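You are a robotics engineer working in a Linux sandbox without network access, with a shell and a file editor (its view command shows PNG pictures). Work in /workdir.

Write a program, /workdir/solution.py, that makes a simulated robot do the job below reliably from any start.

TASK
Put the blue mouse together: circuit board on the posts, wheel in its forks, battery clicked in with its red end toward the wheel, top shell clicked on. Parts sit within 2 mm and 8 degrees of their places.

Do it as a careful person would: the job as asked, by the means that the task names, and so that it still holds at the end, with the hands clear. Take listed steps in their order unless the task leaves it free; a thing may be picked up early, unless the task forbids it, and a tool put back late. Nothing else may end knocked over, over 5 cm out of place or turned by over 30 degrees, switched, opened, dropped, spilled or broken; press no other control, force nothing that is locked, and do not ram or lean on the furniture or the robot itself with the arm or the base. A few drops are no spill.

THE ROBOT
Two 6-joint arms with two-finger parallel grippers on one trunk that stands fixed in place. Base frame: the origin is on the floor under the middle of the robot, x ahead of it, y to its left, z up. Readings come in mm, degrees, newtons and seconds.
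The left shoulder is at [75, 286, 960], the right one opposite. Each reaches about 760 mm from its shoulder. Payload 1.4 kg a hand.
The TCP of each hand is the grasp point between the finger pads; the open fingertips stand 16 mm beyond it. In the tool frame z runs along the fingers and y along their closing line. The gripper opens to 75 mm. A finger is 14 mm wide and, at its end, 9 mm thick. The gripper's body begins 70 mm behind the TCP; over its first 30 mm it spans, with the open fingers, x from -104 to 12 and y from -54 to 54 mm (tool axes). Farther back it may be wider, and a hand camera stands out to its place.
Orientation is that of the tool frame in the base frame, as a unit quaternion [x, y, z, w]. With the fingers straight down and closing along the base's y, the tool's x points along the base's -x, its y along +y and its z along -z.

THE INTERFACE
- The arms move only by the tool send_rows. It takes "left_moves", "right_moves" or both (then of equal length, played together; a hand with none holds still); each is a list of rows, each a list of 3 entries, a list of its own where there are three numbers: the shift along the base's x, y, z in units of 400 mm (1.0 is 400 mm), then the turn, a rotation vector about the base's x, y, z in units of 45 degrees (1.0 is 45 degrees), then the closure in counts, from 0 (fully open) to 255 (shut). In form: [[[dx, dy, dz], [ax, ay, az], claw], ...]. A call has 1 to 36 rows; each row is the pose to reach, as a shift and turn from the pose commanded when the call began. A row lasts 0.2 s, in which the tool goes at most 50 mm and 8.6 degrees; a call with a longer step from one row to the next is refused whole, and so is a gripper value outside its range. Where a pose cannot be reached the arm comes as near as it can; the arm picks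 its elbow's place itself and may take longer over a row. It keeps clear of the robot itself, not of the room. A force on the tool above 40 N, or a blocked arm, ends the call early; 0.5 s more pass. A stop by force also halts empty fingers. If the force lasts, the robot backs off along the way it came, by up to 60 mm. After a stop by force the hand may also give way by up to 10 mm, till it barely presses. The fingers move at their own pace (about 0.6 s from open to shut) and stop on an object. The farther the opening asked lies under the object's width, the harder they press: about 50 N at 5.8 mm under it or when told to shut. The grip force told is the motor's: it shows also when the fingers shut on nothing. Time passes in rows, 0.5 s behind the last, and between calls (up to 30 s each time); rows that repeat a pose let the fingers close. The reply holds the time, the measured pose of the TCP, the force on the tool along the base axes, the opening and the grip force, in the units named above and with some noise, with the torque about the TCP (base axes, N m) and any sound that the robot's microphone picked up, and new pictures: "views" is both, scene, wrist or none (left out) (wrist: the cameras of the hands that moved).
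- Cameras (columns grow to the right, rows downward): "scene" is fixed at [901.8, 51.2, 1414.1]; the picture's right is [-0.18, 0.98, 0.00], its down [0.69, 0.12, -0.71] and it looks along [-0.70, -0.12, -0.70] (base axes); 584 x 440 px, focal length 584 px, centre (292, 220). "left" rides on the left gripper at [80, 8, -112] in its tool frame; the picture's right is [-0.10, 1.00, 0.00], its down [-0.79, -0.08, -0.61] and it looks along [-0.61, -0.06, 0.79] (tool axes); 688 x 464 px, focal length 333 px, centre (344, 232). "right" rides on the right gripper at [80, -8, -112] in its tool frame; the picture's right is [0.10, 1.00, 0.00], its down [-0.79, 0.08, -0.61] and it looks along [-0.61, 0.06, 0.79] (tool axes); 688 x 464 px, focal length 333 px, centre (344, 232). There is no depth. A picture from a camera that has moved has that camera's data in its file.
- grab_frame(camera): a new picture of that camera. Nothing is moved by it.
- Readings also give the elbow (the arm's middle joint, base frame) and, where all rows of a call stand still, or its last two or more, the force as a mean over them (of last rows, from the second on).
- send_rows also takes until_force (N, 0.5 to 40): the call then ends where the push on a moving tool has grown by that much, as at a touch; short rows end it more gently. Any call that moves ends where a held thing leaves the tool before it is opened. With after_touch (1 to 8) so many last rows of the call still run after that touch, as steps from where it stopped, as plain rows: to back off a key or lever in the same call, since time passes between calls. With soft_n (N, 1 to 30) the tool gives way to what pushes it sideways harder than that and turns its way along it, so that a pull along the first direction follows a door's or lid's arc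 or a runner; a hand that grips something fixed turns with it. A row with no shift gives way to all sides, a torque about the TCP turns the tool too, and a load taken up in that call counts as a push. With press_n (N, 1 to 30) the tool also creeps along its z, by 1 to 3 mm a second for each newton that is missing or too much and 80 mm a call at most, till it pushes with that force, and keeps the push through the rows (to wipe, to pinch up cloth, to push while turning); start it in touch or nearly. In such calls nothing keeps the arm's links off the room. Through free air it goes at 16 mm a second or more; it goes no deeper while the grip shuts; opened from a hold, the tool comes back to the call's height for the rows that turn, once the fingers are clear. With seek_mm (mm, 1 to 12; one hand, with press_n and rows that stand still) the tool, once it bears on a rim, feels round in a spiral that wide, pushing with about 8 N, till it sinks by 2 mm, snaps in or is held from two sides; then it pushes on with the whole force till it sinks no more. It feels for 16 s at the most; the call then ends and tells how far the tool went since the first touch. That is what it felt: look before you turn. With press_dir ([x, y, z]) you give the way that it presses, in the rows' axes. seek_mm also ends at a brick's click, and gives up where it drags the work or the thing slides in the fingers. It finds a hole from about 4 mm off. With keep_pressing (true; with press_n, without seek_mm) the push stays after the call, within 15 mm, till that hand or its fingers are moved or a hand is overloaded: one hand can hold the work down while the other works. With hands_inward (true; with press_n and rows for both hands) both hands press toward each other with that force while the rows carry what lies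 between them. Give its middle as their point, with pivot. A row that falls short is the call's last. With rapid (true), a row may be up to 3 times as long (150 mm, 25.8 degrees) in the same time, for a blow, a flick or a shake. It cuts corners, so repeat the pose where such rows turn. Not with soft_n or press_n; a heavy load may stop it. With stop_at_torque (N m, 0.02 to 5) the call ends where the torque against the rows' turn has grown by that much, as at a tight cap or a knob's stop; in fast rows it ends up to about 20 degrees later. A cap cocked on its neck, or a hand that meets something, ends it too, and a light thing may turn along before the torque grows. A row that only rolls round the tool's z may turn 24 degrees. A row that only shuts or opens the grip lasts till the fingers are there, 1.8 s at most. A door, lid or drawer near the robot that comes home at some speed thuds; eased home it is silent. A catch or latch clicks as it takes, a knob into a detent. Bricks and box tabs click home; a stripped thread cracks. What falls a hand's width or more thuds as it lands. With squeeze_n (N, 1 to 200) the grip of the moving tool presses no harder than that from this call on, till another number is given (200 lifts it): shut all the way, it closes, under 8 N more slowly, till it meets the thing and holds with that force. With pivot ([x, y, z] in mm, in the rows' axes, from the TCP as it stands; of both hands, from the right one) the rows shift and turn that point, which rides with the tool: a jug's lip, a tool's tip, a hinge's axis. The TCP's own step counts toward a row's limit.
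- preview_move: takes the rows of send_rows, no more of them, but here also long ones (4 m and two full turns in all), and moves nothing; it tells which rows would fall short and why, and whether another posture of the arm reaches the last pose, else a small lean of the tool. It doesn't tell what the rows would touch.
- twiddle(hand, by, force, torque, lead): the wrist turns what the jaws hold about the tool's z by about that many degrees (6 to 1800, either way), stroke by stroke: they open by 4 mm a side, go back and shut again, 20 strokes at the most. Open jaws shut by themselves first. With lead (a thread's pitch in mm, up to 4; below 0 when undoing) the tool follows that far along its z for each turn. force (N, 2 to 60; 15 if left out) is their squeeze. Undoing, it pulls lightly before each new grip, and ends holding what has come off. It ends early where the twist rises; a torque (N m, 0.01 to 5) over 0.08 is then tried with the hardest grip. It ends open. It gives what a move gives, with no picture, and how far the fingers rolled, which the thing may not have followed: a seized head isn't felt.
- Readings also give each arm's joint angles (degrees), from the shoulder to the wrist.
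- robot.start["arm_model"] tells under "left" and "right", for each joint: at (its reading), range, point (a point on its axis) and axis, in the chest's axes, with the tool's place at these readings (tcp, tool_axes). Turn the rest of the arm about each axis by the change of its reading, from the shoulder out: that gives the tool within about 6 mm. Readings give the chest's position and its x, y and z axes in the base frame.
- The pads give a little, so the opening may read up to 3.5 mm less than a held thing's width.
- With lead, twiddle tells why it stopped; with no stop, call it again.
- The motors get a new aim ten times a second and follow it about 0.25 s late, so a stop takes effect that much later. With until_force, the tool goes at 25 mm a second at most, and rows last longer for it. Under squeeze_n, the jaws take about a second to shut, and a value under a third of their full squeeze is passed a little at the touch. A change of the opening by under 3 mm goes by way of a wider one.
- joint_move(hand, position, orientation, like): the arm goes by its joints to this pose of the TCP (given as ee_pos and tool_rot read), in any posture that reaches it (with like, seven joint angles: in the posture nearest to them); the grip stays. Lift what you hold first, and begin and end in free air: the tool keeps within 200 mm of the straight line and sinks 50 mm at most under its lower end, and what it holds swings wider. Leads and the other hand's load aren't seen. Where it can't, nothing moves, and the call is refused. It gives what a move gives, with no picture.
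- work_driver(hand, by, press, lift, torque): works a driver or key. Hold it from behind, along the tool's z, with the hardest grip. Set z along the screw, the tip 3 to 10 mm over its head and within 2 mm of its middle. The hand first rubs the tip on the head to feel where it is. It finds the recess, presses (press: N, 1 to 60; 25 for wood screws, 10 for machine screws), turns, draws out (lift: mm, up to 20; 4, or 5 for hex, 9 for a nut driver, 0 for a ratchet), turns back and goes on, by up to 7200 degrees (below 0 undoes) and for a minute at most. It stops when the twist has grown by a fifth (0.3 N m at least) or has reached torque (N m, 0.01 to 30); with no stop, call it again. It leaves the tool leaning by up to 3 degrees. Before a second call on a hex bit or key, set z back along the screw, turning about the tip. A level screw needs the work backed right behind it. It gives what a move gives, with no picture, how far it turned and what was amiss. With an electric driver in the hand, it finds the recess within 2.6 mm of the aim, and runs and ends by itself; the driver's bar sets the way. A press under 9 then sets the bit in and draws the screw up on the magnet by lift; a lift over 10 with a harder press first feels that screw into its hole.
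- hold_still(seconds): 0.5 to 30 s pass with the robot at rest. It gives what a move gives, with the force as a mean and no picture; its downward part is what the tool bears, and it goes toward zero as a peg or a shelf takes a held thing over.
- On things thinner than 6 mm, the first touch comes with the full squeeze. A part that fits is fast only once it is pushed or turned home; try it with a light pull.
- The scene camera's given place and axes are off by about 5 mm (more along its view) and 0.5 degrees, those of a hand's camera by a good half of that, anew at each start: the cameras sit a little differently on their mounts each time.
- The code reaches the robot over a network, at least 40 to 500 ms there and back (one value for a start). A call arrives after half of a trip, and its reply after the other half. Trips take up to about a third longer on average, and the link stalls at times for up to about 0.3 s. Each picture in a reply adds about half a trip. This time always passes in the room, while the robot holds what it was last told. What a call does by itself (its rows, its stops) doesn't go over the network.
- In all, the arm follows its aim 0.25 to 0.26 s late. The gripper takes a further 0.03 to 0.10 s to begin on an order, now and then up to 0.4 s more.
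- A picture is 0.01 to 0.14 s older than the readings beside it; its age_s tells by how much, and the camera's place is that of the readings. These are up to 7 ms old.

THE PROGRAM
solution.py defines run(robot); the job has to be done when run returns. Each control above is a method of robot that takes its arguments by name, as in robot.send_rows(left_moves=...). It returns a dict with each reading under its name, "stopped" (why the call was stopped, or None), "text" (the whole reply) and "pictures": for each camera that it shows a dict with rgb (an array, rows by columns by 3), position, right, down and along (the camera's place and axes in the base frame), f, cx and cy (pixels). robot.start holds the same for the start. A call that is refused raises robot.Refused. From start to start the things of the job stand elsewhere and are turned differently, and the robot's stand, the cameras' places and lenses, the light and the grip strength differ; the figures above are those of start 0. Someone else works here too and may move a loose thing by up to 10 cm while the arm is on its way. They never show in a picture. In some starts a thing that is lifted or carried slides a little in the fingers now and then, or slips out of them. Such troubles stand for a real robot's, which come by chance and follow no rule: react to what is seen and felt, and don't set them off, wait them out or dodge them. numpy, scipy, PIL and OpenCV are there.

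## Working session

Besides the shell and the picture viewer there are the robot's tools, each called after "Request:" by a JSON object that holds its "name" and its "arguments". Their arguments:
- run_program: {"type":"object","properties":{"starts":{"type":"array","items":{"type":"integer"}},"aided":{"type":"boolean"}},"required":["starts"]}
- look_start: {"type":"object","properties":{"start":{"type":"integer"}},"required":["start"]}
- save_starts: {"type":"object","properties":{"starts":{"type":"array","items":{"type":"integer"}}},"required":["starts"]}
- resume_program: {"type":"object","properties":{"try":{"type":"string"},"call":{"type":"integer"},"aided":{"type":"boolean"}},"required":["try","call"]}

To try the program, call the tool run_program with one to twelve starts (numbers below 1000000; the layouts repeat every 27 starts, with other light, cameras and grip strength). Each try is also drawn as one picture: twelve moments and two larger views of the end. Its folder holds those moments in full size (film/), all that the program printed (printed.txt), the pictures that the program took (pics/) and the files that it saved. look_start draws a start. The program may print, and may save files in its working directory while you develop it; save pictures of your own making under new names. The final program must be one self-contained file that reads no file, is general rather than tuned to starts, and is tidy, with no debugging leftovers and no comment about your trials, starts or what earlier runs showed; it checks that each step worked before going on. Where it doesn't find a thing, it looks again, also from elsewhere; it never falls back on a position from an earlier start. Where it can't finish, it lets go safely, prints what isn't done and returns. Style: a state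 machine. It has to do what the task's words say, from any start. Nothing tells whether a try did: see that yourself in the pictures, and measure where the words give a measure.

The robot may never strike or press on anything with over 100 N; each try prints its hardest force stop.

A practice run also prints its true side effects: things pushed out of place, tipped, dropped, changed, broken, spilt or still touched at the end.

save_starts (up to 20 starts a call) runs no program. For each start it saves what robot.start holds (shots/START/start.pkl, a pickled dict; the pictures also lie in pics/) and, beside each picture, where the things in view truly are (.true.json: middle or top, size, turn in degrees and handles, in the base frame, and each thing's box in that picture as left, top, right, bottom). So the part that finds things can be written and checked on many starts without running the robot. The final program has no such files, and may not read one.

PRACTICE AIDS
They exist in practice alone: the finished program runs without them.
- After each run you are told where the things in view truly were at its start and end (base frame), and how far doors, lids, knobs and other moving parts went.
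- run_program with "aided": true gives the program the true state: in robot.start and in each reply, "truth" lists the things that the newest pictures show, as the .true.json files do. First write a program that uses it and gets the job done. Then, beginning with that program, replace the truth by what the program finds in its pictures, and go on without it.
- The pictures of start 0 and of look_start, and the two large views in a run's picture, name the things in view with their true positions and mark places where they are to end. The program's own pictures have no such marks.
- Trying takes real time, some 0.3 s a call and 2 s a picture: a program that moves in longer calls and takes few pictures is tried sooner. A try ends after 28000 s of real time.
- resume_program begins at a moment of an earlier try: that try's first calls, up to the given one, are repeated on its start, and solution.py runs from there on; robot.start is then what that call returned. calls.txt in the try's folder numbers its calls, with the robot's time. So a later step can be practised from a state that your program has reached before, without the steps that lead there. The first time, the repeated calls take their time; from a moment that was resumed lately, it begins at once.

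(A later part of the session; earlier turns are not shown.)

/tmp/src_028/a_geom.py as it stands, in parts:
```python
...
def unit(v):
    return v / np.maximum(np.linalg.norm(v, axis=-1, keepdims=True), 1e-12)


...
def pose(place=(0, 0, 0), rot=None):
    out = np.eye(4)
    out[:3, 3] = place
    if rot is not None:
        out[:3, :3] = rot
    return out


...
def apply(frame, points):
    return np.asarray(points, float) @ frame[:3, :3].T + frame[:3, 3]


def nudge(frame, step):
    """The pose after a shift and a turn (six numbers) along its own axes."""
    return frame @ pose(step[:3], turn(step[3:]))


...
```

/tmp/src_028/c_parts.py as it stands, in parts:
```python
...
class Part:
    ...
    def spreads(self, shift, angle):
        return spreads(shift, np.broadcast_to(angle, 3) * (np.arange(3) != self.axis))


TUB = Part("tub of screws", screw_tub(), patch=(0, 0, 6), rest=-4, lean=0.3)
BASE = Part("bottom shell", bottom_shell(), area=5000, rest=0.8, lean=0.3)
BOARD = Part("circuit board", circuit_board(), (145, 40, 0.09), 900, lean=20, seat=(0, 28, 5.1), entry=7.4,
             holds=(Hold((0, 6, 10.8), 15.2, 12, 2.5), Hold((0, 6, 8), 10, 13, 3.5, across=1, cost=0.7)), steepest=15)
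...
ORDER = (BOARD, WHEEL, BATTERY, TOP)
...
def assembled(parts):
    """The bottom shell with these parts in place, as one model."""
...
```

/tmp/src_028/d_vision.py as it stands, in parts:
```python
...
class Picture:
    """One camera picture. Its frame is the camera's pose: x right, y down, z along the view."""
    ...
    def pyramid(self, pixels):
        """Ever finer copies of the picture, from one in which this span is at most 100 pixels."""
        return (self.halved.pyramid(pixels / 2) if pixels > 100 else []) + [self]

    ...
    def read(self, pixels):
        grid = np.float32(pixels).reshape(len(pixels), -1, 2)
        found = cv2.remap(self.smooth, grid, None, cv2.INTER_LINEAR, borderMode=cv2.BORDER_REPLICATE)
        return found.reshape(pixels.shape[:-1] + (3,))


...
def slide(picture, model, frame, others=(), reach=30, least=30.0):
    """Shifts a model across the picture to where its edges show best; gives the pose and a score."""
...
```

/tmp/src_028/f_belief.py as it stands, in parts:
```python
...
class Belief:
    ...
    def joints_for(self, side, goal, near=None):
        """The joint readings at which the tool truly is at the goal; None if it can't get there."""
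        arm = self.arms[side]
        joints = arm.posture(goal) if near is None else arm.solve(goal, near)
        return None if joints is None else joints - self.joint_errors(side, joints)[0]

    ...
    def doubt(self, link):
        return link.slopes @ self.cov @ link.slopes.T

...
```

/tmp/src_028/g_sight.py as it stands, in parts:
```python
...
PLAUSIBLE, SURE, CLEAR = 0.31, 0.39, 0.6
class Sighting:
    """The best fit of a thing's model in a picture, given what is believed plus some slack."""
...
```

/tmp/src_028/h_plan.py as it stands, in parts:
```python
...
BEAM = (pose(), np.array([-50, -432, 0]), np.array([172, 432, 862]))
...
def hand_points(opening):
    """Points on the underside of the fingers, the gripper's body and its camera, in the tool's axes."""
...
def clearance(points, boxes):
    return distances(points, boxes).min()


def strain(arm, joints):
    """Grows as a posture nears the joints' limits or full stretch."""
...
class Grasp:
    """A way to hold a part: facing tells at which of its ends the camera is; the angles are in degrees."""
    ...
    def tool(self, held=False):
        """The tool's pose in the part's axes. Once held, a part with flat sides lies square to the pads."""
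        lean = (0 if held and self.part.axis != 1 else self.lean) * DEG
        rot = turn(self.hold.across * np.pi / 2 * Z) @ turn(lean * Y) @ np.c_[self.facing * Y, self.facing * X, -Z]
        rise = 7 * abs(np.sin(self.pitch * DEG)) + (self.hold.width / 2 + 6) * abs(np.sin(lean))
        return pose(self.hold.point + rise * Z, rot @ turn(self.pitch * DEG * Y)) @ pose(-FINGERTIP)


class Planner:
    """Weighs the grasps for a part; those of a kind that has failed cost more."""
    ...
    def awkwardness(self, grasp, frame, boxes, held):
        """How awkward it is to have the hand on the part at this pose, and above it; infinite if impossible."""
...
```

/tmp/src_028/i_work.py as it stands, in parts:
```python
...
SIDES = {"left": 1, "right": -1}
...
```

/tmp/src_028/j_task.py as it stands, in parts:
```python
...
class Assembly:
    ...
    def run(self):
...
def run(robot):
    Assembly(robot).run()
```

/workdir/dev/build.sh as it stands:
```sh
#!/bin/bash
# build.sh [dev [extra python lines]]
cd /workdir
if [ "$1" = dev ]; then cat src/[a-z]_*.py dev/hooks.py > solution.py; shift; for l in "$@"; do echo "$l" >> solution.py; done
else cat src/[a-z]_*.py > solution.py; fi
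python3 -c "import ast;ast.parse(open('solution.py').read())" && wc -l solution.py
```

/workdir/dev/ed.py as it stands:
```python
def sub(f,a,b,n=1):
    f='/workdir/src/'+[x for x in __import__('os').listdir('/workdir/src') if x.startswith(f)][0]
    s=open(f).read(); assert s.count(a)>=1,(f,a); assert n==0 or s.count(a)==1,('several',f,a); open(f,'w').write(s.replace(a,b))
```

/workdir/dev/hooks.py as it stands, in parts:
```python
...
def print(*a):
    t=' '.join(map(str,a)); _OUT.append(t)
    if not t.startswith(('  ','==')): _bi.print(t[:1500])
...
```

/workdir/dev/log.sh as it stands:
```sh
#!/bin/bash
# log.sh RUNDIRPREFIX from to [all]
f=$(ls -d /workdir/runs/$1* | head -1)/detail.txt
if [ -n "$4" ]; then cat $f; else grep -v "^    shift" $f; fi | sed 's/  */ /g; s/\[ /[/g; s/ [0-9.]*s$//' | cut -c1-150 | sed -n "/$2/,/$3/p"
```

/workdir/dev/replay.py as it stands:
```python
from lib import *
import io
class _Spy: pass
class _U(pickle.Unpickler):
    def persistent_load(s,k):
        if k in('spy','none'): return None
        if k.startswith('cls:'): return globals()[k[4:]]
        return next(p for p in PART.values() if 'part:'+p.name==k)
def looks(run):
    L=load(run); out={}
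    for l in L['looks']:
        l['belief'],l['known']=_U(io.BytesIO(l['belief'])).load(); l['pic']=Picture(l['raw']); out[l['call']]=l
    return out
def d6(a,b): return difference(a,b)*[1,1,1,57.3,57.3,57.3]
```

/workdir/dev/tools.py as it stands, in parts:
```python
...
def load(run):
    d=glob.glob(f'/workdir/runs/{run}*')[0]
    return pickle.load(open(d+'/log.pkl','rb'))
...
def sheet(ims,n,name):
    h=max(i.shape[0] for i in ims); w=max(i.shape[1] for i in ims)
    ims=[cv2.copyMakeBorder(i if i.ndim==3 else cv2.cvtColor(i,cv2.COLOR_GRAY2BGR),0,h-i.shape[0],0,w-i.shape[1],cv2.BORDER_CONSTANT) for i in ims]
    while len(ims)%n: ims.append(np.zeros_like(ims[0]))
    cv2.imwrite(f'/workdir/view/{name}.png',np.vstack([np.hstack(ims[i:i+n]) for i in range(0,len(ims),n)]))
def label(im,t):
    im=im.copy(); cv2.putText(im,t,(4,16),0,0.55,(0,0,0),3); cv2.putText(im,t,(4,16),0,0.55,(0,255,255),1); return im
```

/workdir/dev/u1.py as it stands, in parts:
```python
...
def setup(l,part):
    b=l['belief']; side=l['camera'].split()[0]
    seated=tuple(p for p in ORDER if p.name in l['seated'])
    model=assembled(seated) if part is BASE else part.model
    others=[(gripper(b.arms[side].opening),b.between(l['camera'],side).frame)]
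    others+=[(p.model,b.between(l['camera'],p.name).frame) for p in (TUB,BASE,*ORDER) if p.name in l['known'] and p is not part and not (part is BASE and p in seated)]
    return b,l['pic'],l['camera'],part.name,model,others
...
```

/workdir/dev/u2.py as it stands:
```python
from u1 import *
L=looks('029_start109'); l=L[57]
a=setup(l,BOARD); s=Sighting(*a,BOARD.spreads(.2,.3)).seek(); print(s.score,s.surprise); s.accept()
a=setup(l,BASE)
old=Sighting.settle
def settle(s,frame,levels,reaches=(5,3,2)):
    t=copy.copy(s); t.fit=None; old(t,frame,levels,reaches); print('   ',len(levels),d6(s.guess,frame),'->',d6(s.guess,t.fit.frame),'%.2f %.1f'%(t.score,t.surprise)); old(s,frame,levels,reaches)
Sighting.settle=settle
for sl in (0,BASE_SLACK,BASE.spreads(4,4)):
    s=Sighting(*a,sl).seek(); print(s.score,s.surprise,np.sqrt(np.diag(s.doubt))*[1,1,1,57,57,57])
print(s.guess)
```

```bash
cd /workdir/dev; cat > u3.py <<'EOF'
# benchmark of Sighting.seek on the base: perturbed guesses round a known good fit
from u1 import *
import time
def collect(run):
    out=[]
    for c,l in looks(run).items():
        if l['state']!='carry' or run.endswith('109') and c>57 and c!=195: continue
        a=setup(l,BASE); s=Sighting(*a).seek()
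        if s.score>0.5 and s.surprise<5: out.append((run,c,l['raw'],a[4] and tuple(l['seated']),[(m,f) for m,f in a[5]],s.fit.frame,s.doubt,s.score))
    return out
if __name__=='__main__':
    runs=[r for r in sorted(os.listdir('../runs')) if r[:3] in('022','025','026','027','029') and os.path.exists('../runs/'+r+'/log.pkl')]
    with Pool(2) as p: R=sum(p.map(collect,runs),[])
    pickle.dump(R,open('u3.pk','wb')); print(len(R))
EOF
cat > u4.py <<'EOF'
from u1 import *
import time
R=pickle.load(open('u3.pk','rb'))
def variant(name):
    class S(Sighting):
        def __init__(s,*a): pass
    if name!='A': exec(open('var_%s.py'%name).read(),globals()); S.seek=seek
    return S
def job(arg):
    name,i=arg; run,c,raw,seated,others,true,doubt,score=R[i]; S=variant(name); pic=Picture(raw); out=[]
    rng=np.random.default_rng(i)
    for k in range(N):
        s=S(); s.picture=pic; s.model=assembled(tuple(p for p in ORDER if p.name in seated)); s.others=others
        s.guess=nudge(true,1.3*np.linalg.cholesky(doubt)@rng.normal(size=6)); s.doubt=doubt; s.firmness=np.linalg.inv(doubt); s.fit,s.score,s.surprise=None,0,0
        t=time.process_time(); s.seek(); t=time.process_time()-t
        out.append((np.linalg.norm(apply(s.fit.frame,(0,15,10))-apply(true,(0,15,10))),s.score,score,t,i))
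    return out
N=int(sys.argv[1])
for name in sys.argv[2:]:
    with Pool(2) as p: o=np.array(sum(p.map(job,[(name,i) for i in range(len(R))]),[]))
    bad=o[:,0]>2
    print(name,len(o),'wrong',bad.sum(),'wrong&accepted',(bad&(o[:,1]>PLAUSIBLE)).sum(),'t %.2f'%o[:,3].mean(),[(int(x[4]),round(x[0],1),round(x[1],2),round(x[2],2)) for x in o[bad]][:40])
EOF
cat > var_B.py <<'EOF'
def seek(self):
    depth = max(self.guess[2, 3], 50)
    blur = np.sqrt(np.trace(self.doubt[:3, :3]) / 3)
    self.settle(self.guess, [self.picture], (4, 2))
    if self.score < CLEAR or blur > 1.5:
        levels = self.picture.pyramid(self.model.length * self.picture.focal / depth)
        starts = self.starts(levels[0], blur / depth)
        for first in range(len(levels)):
            for start in starts:
                self.settle(start, levels[first:])
            if self.score > CLEAR: break
    self.settle(slide(self.picture, self.model, self.fit.frame, self.others, 10, least=10)[0], [self.picture])
    return self
EOF
export OMP_NUM_THREADS=1 OPENBLAS_NUM_THREADS=1; time python3 u3.py; time python3 u4.py 3 A B
```

```text
105
A 315 wrong 6 wrong&accepted 3 t 0.42 [(14, np.float64(6.5), np.float64(0.35), np.float64(0.76)), (22, np.float64(10.6), np.float64(0.19), np.float64(0.6)), (28, np.float64(7.2), np.float64(0.38), np.float64(0.59)), (59, np.float64(10.4), np.float64(0.18), np.float64(0.59)), (96, np.float64(12.3), np.float64(0.41), np.float64(0.73)), (102, np.float64(9.5), np.float64(0.23), np.float64(0.76))]
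B 315 wrong 6 wrong&accepted 3 t 0.43 [(14, np.float64(6.5), np.float64(0.35), np.float64(0.76)), (22, np.float64(10.6), np.float64(0.19), np.float64(0.6)), (28, np.float64(7.2), np.float64(0.38), np.float64(0.59)), (59, np.float64(10.4), np.float64(0.18), np.float64(0.59)), (96, np.float64(12.3), np.float64(0.41), np.float64(0.73)), (102, np.float64(9.5), np.float64(0.23), np.float64(0.76))]
real	0m38.524s
user	1m3.604s
sys	0m5.712s

real	2m24.140s
user	4m25.937s
sys	0m5.952s
```

```bash
cd /workdir/dev; sed -i 's/(int(x\[4\]),round(x\[0\],1),round(x\[1\],2),round(x\[2\],2))/"%d %.1f %.2f %.2f"%(x[4],x[0],x[1],x[2])/' u4.py
cat > var_C.py <<'EOF'
def seek(self):
    depth = max(self.guess[2, 3], 50)
    blur = np.sqrt(np.trace(self.doubt[:3, :3]) / 3)
    self.settle(self.guess, [self.picture], (4, 2))
    levels = self.picture.pyramid(self.model.length * self.picture.focal / depth)
    if self.score < CLEAR or blur > 1.5:
        for start in self.starts(levels[0], blur / depth):
            self.settle(start, levels)
    if self.score < CLEAR - 0.1 and blur > 1:
        for corner in itertools.product((-1.3, 1.3), repeat=3):
            if self.score < CLEAR:
                start = nudge(self.guess, np.linalg.cholesky(self.doubt)[:, :3] @ corner)
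                self.settle(slide(levels[-2:][0], self.model, start, self.others, 6)[0], levels[-2:])
    self.settle(slide(self.picture, self.model, self.fit.frame, self.others, 10, least=10)[0], [self.picture])
    return self
EOF
cat > var_D.py <<'EOF'
def seek(self):
    depth = max(self.guess[2, 3], 50)
    blur = np.sqrt(np.trace(self.doubt[:3, :3]) / 3)
    self.settle(self.guess, [self.picture], (4, 2))
    levels = self.picture.pyramid(self.model.length * self.picture.focal / depth)
    if self.score < CLEAR or blur > 1.5:
        for start in self.starts(levels[0], blur / depth):
            self.settle(start, levels)
    if self.score < CLEAR - 0.1 and blur > 1:
        ray = unit(self.guess[:3, 3])
        near = [pose(k * blur * ray) @ self.guess for k in (-3,-2,-1,0,1,2,3)]
        level = levels[-2:][0]
        tries = [slide(level, self.model, start, self.others, int(np.clip(4 * blur / depth * level.focal, 4, 60)), 10) for start in near]
        for start, _ in sorted(tries, key=lambda found: -found[1])[:3]:
            self.settle(start, levels[-2:], (3, 2))
    self.settle(slide(self.picture, self.model, self.fit.frame, self.others, 10, least=10)[0], [self.picture])
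    return self
EOF
export OMP_NUM_THREADS=1 OPENBLAS_NUM_THREADS=1; time python3 u4.py 6 A C D
```

```text
A 630 wrong 13 wrong&accepted 9 t 0.39 ['4 3.9 0.43 0.58', '14 6.5 0.35 0.76', '22 10.6 0.19 0.60', '24 11.9 0.44 0.73', '28 7.2 0.38 0.59', '28 11.5 0.33 0.59', '28 10.9 0.32 0.59', '59 10.4 0.18 0.59', '96 12.3 0.41 0.73', '96 12.2 0.43 0.73', '96 11.8 0.43 0.73', '102 9.5 0.23 0.76', '102 10.3 0.23 0.76']
C 630 wrong 0 wrong&accepted 0 t 0.41 []
D 630 wrong 2 wrong&accepted 2 t 0.48 ['4 3.9 0.43 0.58', '14 6.5 0.35 0.76']
real	7m7.779s
user	13m19.855s
sys	0m9.925s
```

```bash
cd /workdir/dev; python3 - <<'EOF'
from ed import sub
sub('g','''        self.settle(self.guess, [self.picture], (4, 2))
        if self.score < CLEAR or blur > 1.5:
            levels = self.picture.pyramid(self.model.length * self.picture.focal / depth)
            for start in self.starts(levels[0], blur / depth):
                self.settle(start, levels)
''','''        levels = self.picture.pyramid(self.model.length * self.picture.focal / depth)
        self.settle(self.guess, [self.picture], (4, 2))
        if self.score < CLEAR or blur > 1.5:
            for start in self.starts(levels[0], blur / depth):
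                self.settle(start, levels)
        for corner in itertools.product((-1.3, 1.3), repeat=3):
            if self.score < CLEAR - 0.1 and blur > 1:
                start = nudge(self.guess, np.linalg.cholesky(self.doubt)[:, :3] @ corner)
                self.settle(slide(levels[-2:][0], self.model, start, self.others, 6)[0], levels[-2:])
''')
EOF
python3 u2.py 2>&1 | grep -v "^   "; cat t7.py; cat > u5.py <<'EOF'
from u1 import *
import time
L=looks('029_start109'); l=L[14]; b=l['belief']
boxes=[BEAM]+[(b[p.name],p.low,p.high) for p in (TUB,BASE,*ORDER) if p.name in l['known'] and p is not BOARD]
P=Planner(b,BOARD,[]); src=b[BOARD.name]; print(src)
for hold in BOARD.holds:
  for side in SIDES:
    for facing in (-1,1):
        print(hold.across,side,facing)
        for lean in (-24,-16,-8,0,8,16,24):
            row=''
            for pitch in range(-45,31,5):
                g=Grasp(BOARD,hold,side,facing,pitch,lean); tool=src@g.tool(); hand=hand_points(g.opening); pts=apply(tool,hand)
                c=[clearance(pts,[x]) for x in boxes]; low=pts[hand[:,2]<0,2].min()-b['bench'][2,3]-6
                st=strain(b.arms[side],b.joints_for(side,tool)); a=P.awkwardness(g,src,boxes,False)
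                row+=' %4s'%('%.1f'%a if np.isfinite(a) else ('b%d'%np.argmin(c) if min(c)<0 else '')+('f' if low<0 else '')+('r' if not np.isfinite(st) else ''))
            if any('.' in x for x in row.split()) or lean==0: print('  %3d'%lean,row)
EOF
python3 u5.py
```

```text
0.6777114804279456 0.41696157560463315
0.5648507436055322 1.6665971743925685 [3.24 3.59 3.38 0.84 0.65 0.57]
0.5684936146338857 1.124270668475038 [5.15 5.38 3.38 0.84 0.65 4.02]
0.5646802245429909 0.9086745175235872 [5.15 5.38 5.23 4.07 4.03 4.02]
[[ -1.    -0.09  -0.03   1.93]
 [ -0.08   0.59   0.8  -85.42]
 [ -0.05   0.8   -0.6  162.25]
 [  0.     0.     0.     1.  ]]
from lib import *
import time,sys
for i in range(int(sys.argv[1]),27,2):
    s=shot(i); T=truth(i); arms={h:Arm(Fake(s),h) for h in ('left','right')}
    B=Belief(arms,np.eye(4),[])
    out='%2d'%i; t0=time.time()
    for n in ('board',):
        p=PART[n]
        boxes=[BEAM,(T['tub']@pose([-7,0,0]),TUB.low,TUB.high)]+[(T[m],PART[m].low,PART[m].high) for m in ('wheel','battery','top')[('board','wheel','battery','top').index(n):]]
        P=Planner(B,p,[]); seat=T['base']@pose(p.seat)
        c,g=P.direct(T[n],boxes,seat,boxes)
        say=lambda g,c: ' %-5s a%d f%2d p%3d l%2d c%4.1f'%(g.side,g.hold.across,g.facing,g.pitch,g.lean,c) if g else ' NONE'
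        out+=' | %-7s'%n+say(g,c)
        if c>6:
            c,g,f=P.detour(P.shortlist(T[n],boxes,False),P.shortlist(seat,boxes,True),apply(T['base'],[(-75,-30,0),(-120,-20,0),(-70,-40,0)]),boxes+[(T['base'],BASE.low,BASE.high)])
            out+=' detour'+say(g,c)+(' %s %.0f'%(apply(inverse(T['base']),f[:3,3]).round(),heading(f)/DEG) if g else '')
    print(out,'%.0fs'%(time.time()-t0))
[[ -0.84   0.46   0.28 464.58]
 [ -0.39  -0.88   0.28  91.26]
 [  0.37   0.13   0.92 767.72]
 [  0.     0.     0.     1.  ]]
0 left -1
    0   b1f   b1   b1   b1   b1   b1   b1   b1   b1  b1r  b1r  b1r  b1r  b1r  b1r  b1r
   24    b1   b1   b1   b1   b1   b1   b1   b1  5.9  4.7  3.5  2.9         r    r    r
0 left 1
    0   b1r  b1r  b1r  b1r  b1r  b1r  b1r  b1r  b1r  b1r  b1r  b1r  b1r b1fr b1fr b1fr
0 right -1
    0  b1fr  b1r  b1r  b1r  b1r  b1r  b1r  b1r  b1r  b1r  b1r  b1r  b1r  b1r  b1r  b1r
0 right 1
    0   b1r  b1r  b1r  b1r  b1r  b1r  b1r  b1r  b1r  b1r  b1r  b1r  b1r b1fr b1fr b1fr
1 left -1
  -24   3.0  5.1   b1   b1   b1   b1   b1   b1   b1  b1f  b1f  b1f  b1f b1fr b1fr b1fr
  -16   3.1  4.7  6.2   b1   b1   b1   b1   b1   b1  b1f  b1f  b1f b1fr b1fr b1fr b1fr
   -8   2.4  3.9  5.3   b1   b1   b1   b1   b1   b1   b1  b1f b1fr b1fr b1fr b1fr b1fr
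    0   4.1  5.9   b1   b1   b1   b1   b1   b1   b1   b1  b1r b1fr b1fr b1fr b1fr b1fr
    8   4.9   b1   b1   b1   b1   b1   b1   b1  b1r  b1r  b1r  b1r b1fr b1fr b1fr b1fr
   16   4.8   b1   b1   b1   b1   b1  b1r  b1r  b1r  b1r  b1r b1fr b1fr b1fr b1fr b1fr
   24   4.3   b1   b1   b1  b1r  b1r  b1r  b1r  b1r  b1r b1fr b1fr b1fr b1fr b1fr b1fr
1 left 1
    0  b1fr b1fr b1fr  b1r  b1r  b1r    r    r    r    r    r    r    r    r    r    r
1 right -1
    0   6.2    r  b1r  b1r  b1r  b1r  b1r  b1r  b1r  b1r  b1r b1fr b1fr b1fr b1fr b1fr
    8   5.4  b1r  b1r  b1r  b1r  b1r  b1r  b1r  b1r  b1r  b1r  b1r b1fr b1fr b1fr b1fr
   16   4.9   b1  b1r  b1r  b1r  b1r  b1r  b1r  b1r  b1r  b1r b1fr b1fr b1fr b1fr b1fr
   24   4.3   b1  b1r  b1r  b1r  b1r  b1r  b1r  b1r  b1r b1fr b1fr b1fr b1fr b1fr b1fr
1 right 1
    0  b1fr b1fr b1fr  b1r  b1r  b1r    r    r    r    r    r    r    r    r    r    r
```

```bash
cd /workdir/dev; grep -n "BASE_SLACK" ../src/*.py; python3 - <<'EOF'
from ed import sub
sub('h','''range(-35, part.steepest + 1, 5),
                                    (0, -4, 4, -8, 8))''','''range(-45, part.steepest + 1, 5),
                                    (0, -4, 4, -8, 8, -13, 13))''')
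sub('j','BASE_SLACK = BASE.spreads((4, 4, 0), (0, 0, 4))','BASE_SLACKS = BASE.spreads((4, 4, 0), (0, 0, 4)), BASE.spreads(5, (2, 2, 4))')
sub('j','BASE_SLACK)','*BASE_SLACKS)',0)
sub('j','PATIENCE = 12 ','PATIENCE = 16 ')
EOF
sed -i 's/BASE_SLACK\b/BASE_SLACKS[0]/g' u1.py u2.py; cd ..; dev/build.sh dev "DROP=('battery','top shell')" "PATIENCE=6"
```

```text
../src/j_task.py:5:BASE_SLACK = BASE.spreads((4, 4, 0), (0, 0, 4))
../src/j_task.py:257:        if not work.spot(BASE, 0, BASE_SLACK):
../src/j_task.py:274:            elif not work.spot(BASE, 0, BASE_SLACK):
../src/j_task.py:317:            if not work.spot(BASE, BASE.spreads((0.7, 0.7, 0.3), (0, 0, 0.7)), BASE_SLACK):
1984 solution.py
```

Request:
{"name": "run_program", "arguments": {"starts": [54,57,59,62,64,66]}}

```text
start 54: the program ran to its end; ended at 433 s after 248 calls; force stops 0; side effects: none; picture: runs/030_start54/film.png
truly, at the start (base frame, mm): mouse circuit board middle [544.0, -49.0, 776.0], turned 112.0 degrees; orange scroll wheel middle [350.0, 53.0, 777.0], turned -45.0 degrees; mouse battery middle [425.0, -72.0, 771.0], turned -45.0 degrees; blue top shell middle [470.0, -117.0, 778.0], turned -45.0 degrees; mouse bottom shell middle [375.0, -21.0, 772.0], turned -45.0 degrees; shallow service tray middle [378.0, -25.0, 770.0], turned -45.0 degrees; yellow screwdriver middle [271.0, 269.0, 766.0], turned 129.0 degrees; screw tub middle [464.0, 156.0, 787.0], turned -45.0 degrees; 6 mm case screw middle [462.0, 186.0, 767.0], turned 125.0 degrees; 6 mm case screw middle [473.0, 171.0, 772.0], turned 114.0 degrees; 8 mm case screw middle [479.0, 164.0, 770.0], turned -88.0 degrees; 8 mm case screw middle [484.0, 160.0, 770.0], turned -50.0 degrees; 6 mm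 case screw middle [452.0, 209.0, 767.0], turned 36.0 degrees; smartphone middle [351.0, 289.0, 764.0], turned -55.0 degrees; 6 mm case screw middle [470.0, 190.0, 767.0], turned 36.0 degrees; 8 mm case screw middle [487.0, 167.0, 772.0], turned 159.0 degrees
truly, at the end (base frame, mm): mouse circuit board middle [396.0, -3.0, 779.0], turned -47.0 degrees; orange scroll wheel middle [401.0, 0.0, 785.0], turned -48.0 degrees; mouse battery middle [360.0, -37.0, 774.0], turned -47.0 degrees; blue top shell middle [376.0, -22.0, 786.0], turned -47.0 degrees; green screwdriver middle [262.0, 421.0, 771.0], turned 43.0 degrees; yellow screwdriver middle [271.0, 269.0, 766.0], turned 129.0 degrees; smartphone middle [351.0, 289.0, 764.0], turned -55.0 degrees; eraser middle [354.0, 379.0, 764.0], turned -43.0 degrees; monitor plug middle [243.0, 500.0, 767.0], turned 34.0 degrees; keyboard receiver middle [180.0, 512.0, 789.0], turned 138.0 degrees; wired mouse middle [426.0, 381.0, 779.0], turned -57.0 degrees; keypad phone middle [376.0, 443.0, 766.0], turned -58.0 degrees; memory stick middle [503.0, 309.0, 823.0], turned -130.0 degrees; 6 mm case screw middle [418.0, 177.0, 767.0], turned 114.0 degrees; 6 mm case screw middle [431.0, 177.0, 767.0], turned 51.0 degrees; memory stick middle [515.0, 311.0, 820.0], turned 51.0 degrees
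truly, parts that move: bench drawer slides from 0 (shut) to 300 (open) mm: 0 at the start, 0 to 0 on the way, 0 at the end
DROPPED battery f=0.91 [  7.  -19.8  51.6] 0.0
Setback with the battery: dropped on purpose.
DROPPED top shell f=0.38 [111.4   1.6  33.5] 0.0
Setback with the top shell: dropped on purpose.
The mouse is put together.
END calls 248 t=433 cpu=96

start 57: the program ran to its end; ended at 435 s after 198 calls; force stops 0; side effects: none; picture: runs/030_start57/film.png
truly, at the start (base frame, mm): mouse circuit board middle [303.0, 67.0, 778.0], turned 133.0 degrees; orange scroll wheel middle [421.0, 124.0, 777.0], turned -45.0 degrees; mouse battery middle [496.0, -1.0, 771.0], turned -45.0 degrees; blue top shell middle [541.0, -46.0, 778.0], turned -45.0 degrees; yellow screwdriver middle [342.0, 340.0, 766.0], turned 129.0 degrees; mouse bottom shell middle [445.0, 50.0, 772.0], turned -45.0 degrees; shallow service tray middle [449.0, 46.0, 770.0], turned -45.0 degrees; 8 mm case screw middle [488.0, 228.0, 769.0], turned -135.0 degrees; 6 mm case screw middle [500.0, 206.0, 767.0], turned -145.0 degrees; 6 mm case screw middle [488.0, 247.0, 767.0], turned 114.0 degrees; 6 mm case screw middle [503.0, 223.0, 767.0], turned -123.0 degrees; 8 mm case screw middle [513.0, 189.0, 767.0], turned 60.0 degrees; 8 mm case screw middle [517.0, 194.0, 767.0], turned -108.0 degrees; 8 mm case screw middle [515.0, 204.0, 768.0], turned 166.0 degrees; 8 mm case screw middle [517.0, 215.0, 772.0], turned 153.0 degrees; 6 mm case screw middle [501.0, 248.0, 767.0], turned 51.0 degrees
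truly, at the end (base frame, mm): mouse circuit board middle [470.0, 69.0, 779.0], turned -50.0 degrees; orange scroll wheel middle [475.0, 72.0, 785.0], turned -50.0 degrees; mouse battery middle [456.0, -7.0, 771.0], turned -46.0 degrees; blue top shell middle [541.0, -46.0, 778.0], turned -45.0 degrees; yellow screwdriver middle [342.0, 340.0, 766.0], turned 129.0 degrees; green screwdriver middle [333.0, 492.0, 771.0], turned 43.0 degrees; smartphone middle [422.0, 360.0, 764.0], turned -55.0 degrees; 6 mm case screw middle [488.0, 247.0, 767.0], turned 114.0 degrees; 8 mm case screw middle [488.0, 228.0, 769.0], turned -135.0 degrees; 6 mm case screw middle [501.0, 248.0, 767.0], turned 51.0 degrees; 6 mm case screw middle [503.0, 223.0, 767.0], turned -123.0 degrees; 6 mm case screw middle [509.0, 235.0, 767.0], turned 2.0 degrees; 6 mm case screw middle [516.0, 253.0, 767.0], turned -83.0 degrees; 6 mm case screw middle [500.0, 206.0, 767.0], turned -145.0 degrees; 6 mm case screw middle [523.0, 280.0, 767.0], turned 36.0 degrees; 6 mm case screw middle [520.0, 239.0, 767.0], turned 91.0 degrees
truly, parts that move: bench drawer slides from 0 (shut) to 300 (open) mm: 0 at the start, 0 to 0 on the way, 0 at the end
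DROPPED battery f=0.27 [46.6 -7.  33.1] 0.0
Setback with the battery: dropped on purpose.
Setback with the battery: something is in the fingers' way.
Setback with the battery: something is in the fingers' way.
Setback with the battery: the arm was stopped: stopped in row 6 (right hand): the held thing left the tool; the commanded pose is now the measured one.
Setback with the battery: something is in the fingers' way.
Setback with the battery: something is in the fingers' way.
Setback with the battery: something is in the fingers' way.
Not done: battery, top shell.
END calls 198 t=435 cpu=99

start 59: the program ran to its end; ended at 395 s after 206 calls; force stops 0; side effects: none; picture: runs/030_start59/film.png
truly, at the start (base frame, mm): mouse circuit board middle [235.0, 189.0, 769.0], turned 88.0 degrees; orange scroll wheel middle [315.0, 89.0, 777.0], turned -45.0 degrees; mouse battery middle [390.0, -36.0, 771.0], turned -45.0 degrees; blue top shell middle [435.0, -81.0, 778.0], turned -45.0 degrees; mouse bottom shell middle [339.0, 14.0, 772.0], turned -45.0 degrees; shallow service tray middle [343.0, 11.0, 770.0], turned -45.0 degrees; 8 mm case screw middle [382.0, 193.0, 769.0], turned -135.0 degrees; yellow screwdriver middle [236.0, 304.0, 766.0], turned 129.0 degrees; 6 mm case screw middle [391.0, 202.0, 767.0], turned 163.0 degrees; 6 mm case screw middle [397.0, 187.0, 767.0], turned -123.0 degrees; 8 mm case screw middle [411.0, 180.0, 772.0], turned 153.0 degrees; 6 mm case screw middle [398.0, 198.0, 768.0], turned 48.0 degrees; 6 mm case screw middle [400.0, 181.0, 767.0], turned 129.0 degrees; screw tub middle [428.0, 191.0, 787.0], turned -45.0 degrees; 8 mm case screw middle [411.0, 158.0, 767.0], turned -108.0 degrees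; 8 mm case screw middle [407.0, 153.0, 767.0], turned 60.0 degrees
truly, at the end (base frame, mm): orange scroll wheel middle [363.0, 45.0, 785.0], turned -55.0 degrees; blue top shell middle [335.0, 25.0, 786.0], turned -54.0 degrees; yellow screwdriver middle [236.0, 304.0, 766.0], turned 129.0 degrees; smartphone middle [316.0, 325.0, 764.0], turned -55.0 degrees; green screwdriver middle [227.0, 457.0, 771.0], turned 43.0 degrees; eraser middle [318.0, 414.0, 764.0], turned -43.0 degrees; memory stick middle [468.0, 345.0, 823.0], turned -130.0 degrees; wired mouse middle [391.0, 417.0, 779.0], turned -57.0 degrees; memory stick middle [480.0, 346.0, 820.0], turned 51.0 degrees; memory stick middle [483.0, 361.0, 817.0], turned -124.0 degrees; memory stick middle [498.0, 317.0, 827.0], turned 52.0 degrees; screw tub middle [428.0, 191.0, 787.0], turned -45.0 degrees; keypad phone middle [341.0, 478.0, 766.0], turned -58.0 degrees; memory stick middle [489.0, 369.0, 814.0], turned -124.0 degrees; 8 mm case screw middle [431.0, 200.0, 769.0], turned -70.0 degrees; 6 mm case screw middle [443.0, 224.0, 767.0], turned -151.0 degrees
truly, parts that move: bench drawer slides from 0 (shut) to 300 (open) mm: 0 at the start, 0 to 0 on the way, 0 at the end
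DROPPED battery f=0.83 [ 12.5 -19.   52.2] 0.1
Setback with the battery: dropped on purpose.
DROPPED top shell f=0.20 [129.2  15.9  34.2] 0.0
Setback with the top shell: dropped on purpose.
The mouse is put together.
END calls 206 t=395 cpu=119

start 62: the program ran to its end; ended at 451 s after 261 calls; force stops 0; side effects: none; picture: runs/030_start62/film.png
truly, at the start (base frame, mm): mouse circuit board middle [362.0, -86.0, 769.0], turned -36.0 degrees; orange scroll wheel middle [386.0, 89.0, 777.0], turned -45.0 degrees; mouse battery middle [461.0, -36.0, 771.0], turned -45.0 degrees; blue top shell middle [506.0, -81.0, 778.0], turned -45.0 degrees; mouse bottom shell middle [410.0, 14.0, 772.0], turned -45.0 degrees; shallow service tray middle [414.0, 11.0, 770.0], turned -45.0 degrees; yellow screwdriver middle [307.0, 304.0, 766.0], turned 129.0 degrees; 6 mm case screw middle [469.0, 198.0, 768.0], turned 48.0 degrees; 8 mm case screw middle [491.0, 176.0, 773.0], turned -108.0 degrees; 6 mm case screw middle [466.0, 212.0, 767.0], turned 51.0 degrees; screw tub middle [499.0, 191.0, 787.0], turned -45.0 degrees; 6 mm case screw middle [487.0, 192.0, 767.0], turned 164.0 degrees; 6 mm case screw middle [485.0, 204.0, 767.0], turned 91.0 degrees; 8 mm case screw middle [491.0, 187.0, 770.0], turned 55.0 degrees; 6 mm case screw middle [481.0, 217.0, 767.0], turned -83.0 degrees; 8 mm case screw middle [502.0, 186.0, 773.0], turned 155.0 degrees
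truly, at the end (base frame, mm): mouse circuit board middle [429.0, 30.0, 779.0], turned -45.0 degrees; orange scroll wheel middle [434.0, 34.0, 785.0], turned -45.0 degrees; mouse battery middle [394.0, -5.0, 774.0], turned -45.0 degrees; blue top shell middle [410.0, 10.0, 786.0], turned -45.0 degrees; yellow screwdriver middle [307.0, 304.0, 766.0], turned 129.0 degrees; green screwdriver middle [297.0, 457.0, 771.0], turned 43.0 degrees; smartphone middle [387.0, 325.0, 764.0], turned -55.0 degrees; eraser middle [389.0, 415.0, 764.0], turned -43.0 degrees; wired mouse middle [462.0, 417.0, 779.0], turned -57.0 degrees; keypad phone middle [411.0, 478.0, 766.0], turned -58.0 degrees; monitor plug middle [278.0, 535.0, 767.0], turned 34.0 degrees; keyboard receiver middle [216.0, 548.0, 789.0], turned 138.0 degrees; memory stick middle [538.0, 345.0, 823.0], turned -130.0 degrees; screw tub middle [499.0, 191.0, 787.0], turned -45.0 degrees; memory stick middle [551.0, 346.0, 820.0], turned 51.0 degrees; memory stick middle [553.0, 361.0, 817.0], turned -124.0 degrees
truly, parts that move: bench drawer slides from 0 (shut) to 300 (open) mm: 0 at the start, 0 to 0 on the way, 0 at the end
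Setback with the battery: something is in the fingers' way.
DROPPED battery f=0.36 [42.8 -7.4 39.5] 0.0
Setback with the battery: dropped on purpose.
Setback with the battery: something is in the fingers' way.
Setback with the battery: something is in the fingers' way.
DROPPED top shell f=0.88 [80.2 -1.8 52.7] 0.0
Setback with the top shell: dropped on purpose.
The mouse is put together.
END calls 261 t=451 cpu=83

start 64: the program ran to its end; ended at 515 s after 240 calls; force stops 0; side effects: none; picture: runs/030_start64/film.png
truly, at the start (base frame, mm): mouse circuit board middle [360.0, 66.0, 775.0], turned -50.0 degrees; orange scroll wheel middle [421.0, 195.0, 777.0], turned -45.0 degrees; mouse battery middle [496.0, 70.0, 771.0], turned -45.0 degrees; blue top shell middle [541.0, 25.0, 778.0], turned -45.0 degrees; mouse bottom shell middle [445.0, 120.0, 772.0], turned -45.0 degrees; shallow service tray middle [449.0, 117.0, 770.0], turned -45.0 degrees; 8 mm case screw middle [488.0, 299.0, 769.0], turned -135.0 degrees; 6 mm case screw middle [500.0, 277.0, 767.0], turned -145.0 degrees; yellow screwdriver middle [342.0, 410.0, 766.0], turned 129.0 degrees; 8 mm case screw middle [513.0, 259.0, 767.0], turned 60.0 degrees; 6 mm case screw middle [503.0, 293.0, 767.0], turned -123.0 degrees; 6 mm case screw middle [489.0, 318.0, 767.0], turned 114.0 degrees; 8 mm case screw middle [517.0, 264.0, 767.0], turned -108.0 degrees; 8 mm case screw middle [515.0, 275.0, 768.0], turned 166.0 degrees; 8 mm case screw middle [517.0, 286.0, 772.0], turned 153.0 degrees; 8 mm case screw middle [526.0, 281.0, 773.0], turned -108.0 degrees
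truly, at the end (base frame, mm): mouse circuit board middle [462.0, 142.0, 779.0], turned -44.0 degrees; orange scroll wheel middle [466.0, 147.0, 785.0], turned -44.0 degrees; mouse battery middle [427.0, 106.0, 775.0], turned 134.0 degrees; blue top shell middle [442.0, 122.0, 786.0], turned -45.0 degrees; yellow screwdriver middle [342.0, 410.0, 766.0], turned 129.0 degrees; green screwdriver middle [333.0, 563.0, 771.0], turned 43.0 degrees; smartphone middle [422.0, 431.0, 764.0], turned -55.0 degrees; 6 mm case screw middle [489.0, 318.0, 767.0], turned 114.0 degrees; 8 mm case screw middle [488.0, 299.0, 769.0], turned -135.0 degrees; 6 mm case screw middle [503.0, 293.0, 767.0], turned -123.0 degrees; 6 mm case screw middle [501.0, 318.0, 767.0], turned 51.0 degrees; 6 mm case screw middle [500.0, 277.0, 767.0], turned -145.0 degrees; 6 mm case screw middle [509.0, 305.0, 767.0], turned 2.0 degrees; 8 mm case screw middle [517.0, 286.0, 772.0], turned 153.0 degrees; 6 mm case screw middle [516.0, 323.0, 767.0], turned -83.0 degrees; 8 mm case screw middle [515.0, 275.0, 768.0], turned 166.0 degrees
truly, parts that move: bench drawer slides from 0 (shut) to 300 (open) mm: 0 at the start, 0 to 0 on the way, 0 at the end
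DROPPED battery f=0.01 [67.6 -3.6 35.1] 0.0
Setback with the battery: dropped on purpose.
Setback with the top shell: there was no room for a finger beside it.
DROPPED top shell f=0.40 [106.7  -4.3  33.5] 0.3
Setback with the top shell: dropped on purpose.
The mouse is put together.
END calls 240 t=515 cpu=86

start 66: the program ran to its end; ended at 397 s after 192 calls; force stops 0; side effects: none; picture: runs/030_start66/film.png
truly, at the start (base frame, mm): mouse circuit board middle [420.0, -148.0, 769.0], turned -89.0 degrees; orange scroll wheel middle [421.0, 53.0, 777.0], turned -45.0 degrees; mouse battery middle [496.0, -72.0, 771.0], turned -45.0 degrees; blue top shell middle [541.0, -117.0, 778.0], turned -45.0 degrees; mouse bottom shell middle [445.0, -21.0, 772.0], turned -45.0 degrees; yellow screwdriver middle [342.0, 269.0, 766.0], turned 129.0 degrees; shallow service tray middle [449.0, -25.0, 770.0], turned -45.0 degrees; 8 mm case screw middle [488.0, 157.0, 769.0], turned -135.0 degrees; 6 mm case screw middle [500.0, 136.0, 767.0], turned -145.0 degrees; 6 mm case screw middle [489.0, 177.0, 767.0], turned 114.0 degrees; 6 mm case screw middle [497.0, 167.0, 767.0], turned 163.0 degrees; 6 mm case screw middle [503.0, 152.0, 767.0], turned -123.0 degrees; 8 mm case screw middle [513.0, 118.0, 767.0], turned 60.0 degrees; 6 mm case screw middle [506.0, 145.0, 767.0], turned 129.0 degrees; 8 mm case screw middle [517.0, 123.0, 767.0], turned -108.0 degrees; 8 mm case screw middle [515.0, 133.0, 768.0], turned 166.0 degrees
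truly, at the end (base frame, mm): mouse circuit board middle [465.0, -2.0, 779.0], turned -45.0 degrees; orange scroll wheel middle [470.0, 2.0, 785.0], turned -45.0 degrees; mouse battery middle [467.0, -59.0, 771.0], turned -45.0 degrees; blue top shell middle [541.0, -117.0, 778.0], turned -45.0 degrees; green screwdriver middle [333.0, 421.0, 771.0], turned 43.0 degrees; yellow screwdriver middle [342.0, 269.0, 766.0], turned 129.0 degrees; smartphone middle [422.0, 289.0, 764.0], turned -55.0 degrees; wired mouse middle [497.0, 381.0, 779.0], turned -57.0 degrees; 6 mm case screw middle [489.0, 177.0, 767.0], turned 114.0 degrees; 8 mm case screw middle [488.0, 157.0, 769.0], turned -135.0 degrees; 6 mm case screw middle [497.0, 167.0, 767.0], turned 163.0 degrees; 6 mm case screw middle [501.0, 177.0, 767.0], turned 51.0 degrees; 6 mm case screw middle [504.0, 162.0, 768.0], turned 48.0 degrees; 6 mm case screw middle [509.0, 164.0, 767.0], turned 2.0 degrees; 6 mm case screw middle [503.0, 152.0, 767.0], turned -123.0 degrees; 6 mm case screw middle [506.0, 145.0, 767.0], turned 129.0 degrees
truly, parts that move: bench drawer slides from 0 (shut) to 300 (open) mm: 0 at the start, 0 to 0 on the way, 0 at the end
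DROPPED battery f=0.39 [ 42.4 -11.4  42.2] 0.0
Setback with the battery: dropped on purpose.
Setback with the battery: something is in the fingers' way.
Setback with the battery: something is in the fingers' way.
Setback with the battery: something is in the fingers' way.
Setback with the battery: something is in the fingers' way.
Setback with the battery: something is in the fingers' way.
Setback with the battery: something is in the fingers' way.
Not done: battery, top shell.
END calls 192 t=397 cpu=102
```

```bash
cd /workdir/dev; grep -l "held thing left\|slipped out" ../runs/*/printed.txt ../runs/*/detail.txt 2>/dev/null | xargs grep -H -m2 "held thing left\|slipped out" | cut -c1-190 | grep printed; ./log.sh 030_start64 'release battery' 'find top' | head; ./log.sh 030_start62 'reach battery' 'Setback' all | head -40; cat > u6.py <<'EOF'
import sys
from replay import *
# u6.py RUN:call ... whole pictures
ims=[]
for a in sys.argv[1:]:
    run,c=a.split(':'); L=looks(run); c=max(k for k in L if k<=int(c)); ims.append(label((255*(L[c]['pic'].rgb[:,:,::-1]/255.)**.75).astype(np.uint8),'%s #%d'%(run,c)))
sheet(ims,min(len(ims),2 if len(ims)<5 else 3),'a')
EOF
```

```text
../runs/020_start28/printed.txt:Setback with the top shell: the arm was stopped: stopped in row 6 (right hand): the held thing left the tool; the commanded pose is now the measured one.
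../runs/028_start103/printed.txt:Setback with the top shell: the arm was stopped: stopped in row 7 (right hand): the held thing left the tool; the commanded pose is now the measured one.
../runs/030_start57/printed.txt:Setback with the battery: the arm was stopped: stopped in row 6 (right hand): the held thing left the tool; the commanded pose is now the measured one.
== release battery #137 t=282 cpu=53
 grip #138 24.9 -> 24.7 0.1 F [-1.2 0.7 0.1]
== inspect battery #140 t=288 cpu=53
 look #141 left camera fingers *0.99 s0.2 d0.0 n279
 bottom shell ok *0.64 s2.1 d1.3 n1173 [447.5 123.4 767. ]
 wheel ok *0.75 s0.4 d0.7 n75 [-0.4 -0.3 0.5 -0.2 0.1 0.3]
 circuit board ok *0.71 s0.4 d0.1 n289 [-0.4 -0.1 0. -0.3 0.2 0.2]
== choose battery #141 t=288 cpu=55
== find top shell #141 t=288 cpu=55
== reach battery #79 t=138 cpu=32 ('right', (0, 0, -3.2), 0, -1, -5, 0, '')
 travel #80 left [250. 310. 980.] miss [-3.1 -1.5 -0.9] q [-2. -7. 111. 73. 89. -4.] F [1.5 -0.3 0.8]
 grip #81 24.9 -> 24.5 0.0 F [0.3 0.3 -0. ]
 travel #82 right [451.1 -37.3 857.4] miss [0.5 1.7 4.5] q [34. 57. 49. 69. 89. -11.] F [2.3 1.3 -0.2]
 look #83 right camera fingers *0.98 s1.6 d5.3 n251
 bottom shell ok *0.79 s1.1 d12.5 n1118 [404. 17.4 767.9]
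 battery ok *0.79 s1.2 d1.2 n122 [71.1 21.5 -2.3 -0.5 0.2 -0.3]
 shift #84 asked [8. 6.8 -41.1] went [7.8 7.5 -33.7] twist 0.7 lead [0. 1.5 -3.1] F [-2.8 -2. 0.2] op 24.5
 shift #85 asked [0.9 0. -10.8] went [2.3 0.6 -10. ] twist 0.3 lead [-1.3 1. -3.9] F [0.9 0.9 1. ] op 24.5
 look #86 right camera fingers *0.98 s0.3 d0.1 n251
 battery ok *0.78 s0.5 d0.2 n153 [71.1 21.4 -2.3 -0.8 0.2 -0.3]
 shift #87 asked [-2. 0.1 -20. ] went [-3.9 -0.3 -19.3] twist 0.1 lead [-0.4 2. -4.6] F [0.8 0.9 0.5] op 24.5
 shift #88 asked [1.5 0.4 -2.6] went [0.4 -0. -4.9] twist 0.4 lead [0.6 2.3 -2.2] F [-2.9 -2.2 -0.2] op 24.5
 shift #89 asked [1.1 0.4 1.9] went [2.4 2. 2.1] twist 0.4 lead [-0.6 0.8 -2.4] F [-2.7 -1.6 0.3] op 24.5
 look #90 right camera fingers *0.75 s0.2 d0.0 n251
 battery ok *0.73 s1.7 d1.2 n166 [71.1 21.4 -2.4 -0.8 0.2 -0.2]
 shift #91 asked [-2.4 -0.2 0. ] went [-4. -0.5 -3.3] twist 0.5 lead [0.1 1.5 0.9] F [3.4 2. 0.8] op 24.5
 shift #92 asked [0.7 0.1 1.6] went [-0.2 -0.6 0.5] twist 0.1 lead [0.9 2.2 2.1] F [-0.8 -0.2 0.1] op 24.5
 shift #93 asked [1.4 0.8 2.5] went [3.1 2.5 6.5] twist 0.6 lead [-0.6 0.6 -2. ] F [-2.5 -2.1 -0.4] op 24.5
Setback with the battery: something is in the fingers' way.
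== reach battery #98 t=173 cpu=37 ('left', (0, 0, -3.2), 0, -1, -5, -4, '')
 travel #99 right [250. -310. 980.] miss [-2.3 1.6 -0.6] q [-4. -7. 110. 75. 90. -3.] F [1.5 0.5 1. ]
 grip #100 24.9 -> 24.6 0.0 F [0.3 -0.2 0.3]
 travel #101 left [451.2 -34. 839.2] miss [0.6 1. -1.7] q [37. 60. 46. 66. 92. 80.] F [4. -3.1 0.6]
 look #102 left camera fingers *0.82 s1.2 d0.5 n248
 bottom shell ok *0.74 s1.3 d1.3 n1312 [404.6 17.6 767.1]
 battery ok *0.73 s0.7 d0.4 n129 [71.2 21.2 -2. -2. 0. -0.3]
 shift #103 asked [1.2 3.3 -29.7] went [1. 2.6 -26.9] twist 0.4 lead [0.3 1.5 -4.8] F [0.2 -0.6 0.9] op 24.6
 shift #104 asked [0.2 1. -5.6] went [0.7 2.5 -7.4] twist 0.3 lead [-0.3 0. -2.9] F [1. -1. 0.7] op 24.6
 look #105 left camera fingers *0.77 s1.1 d0.5 n247
 battery ok *0.71 s1.4 d1.3 n149 [71.2 21.2 -1.9 -2. 0. -0.3]
 shift #106 asked [-0.4 -0.3 -16.7] went [-0.1 -0.3 -15.4] twist 0.2 lead [-0.9 0.1 -4.2] F [0. -0.4 0.5] op 24.6
 shift #107 asked [-0.3 -0. -2.8] went [-1.6 0.8 -4.4] twist 0.3 lead [0.3 -0.7 -2.6] F [-1.2 0.8 0.7] op 24.6
 shift #108 asked [0.6 -0.4 0. ] went [0.8 -0.7 -0.7] twist 0.0 lead [0.1 -0.4 -1.9] F [-1.8 1.5 -0.1] op 24.6
 look #109 left camera fingers *0.64 s1.1 d0.5 n247
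 battery ok *0.66 s1.1 d0.6 n162 [71.2 21.2 -2.1 -1.8 0. -0.3]
== pick battery #109 t=196 cpu=39
 grip #110 0.0 -> 12.9 49.7 F [1.5 -1.1 0.7]
 shift #111 asked [0. 0. 35.] went [-1.7 2.5 27.2] twist 0.8 lead [0.7 -2.2 6. ] F [0.8 -0.8 -1.1] op 12.9
 look #112 left camera
```

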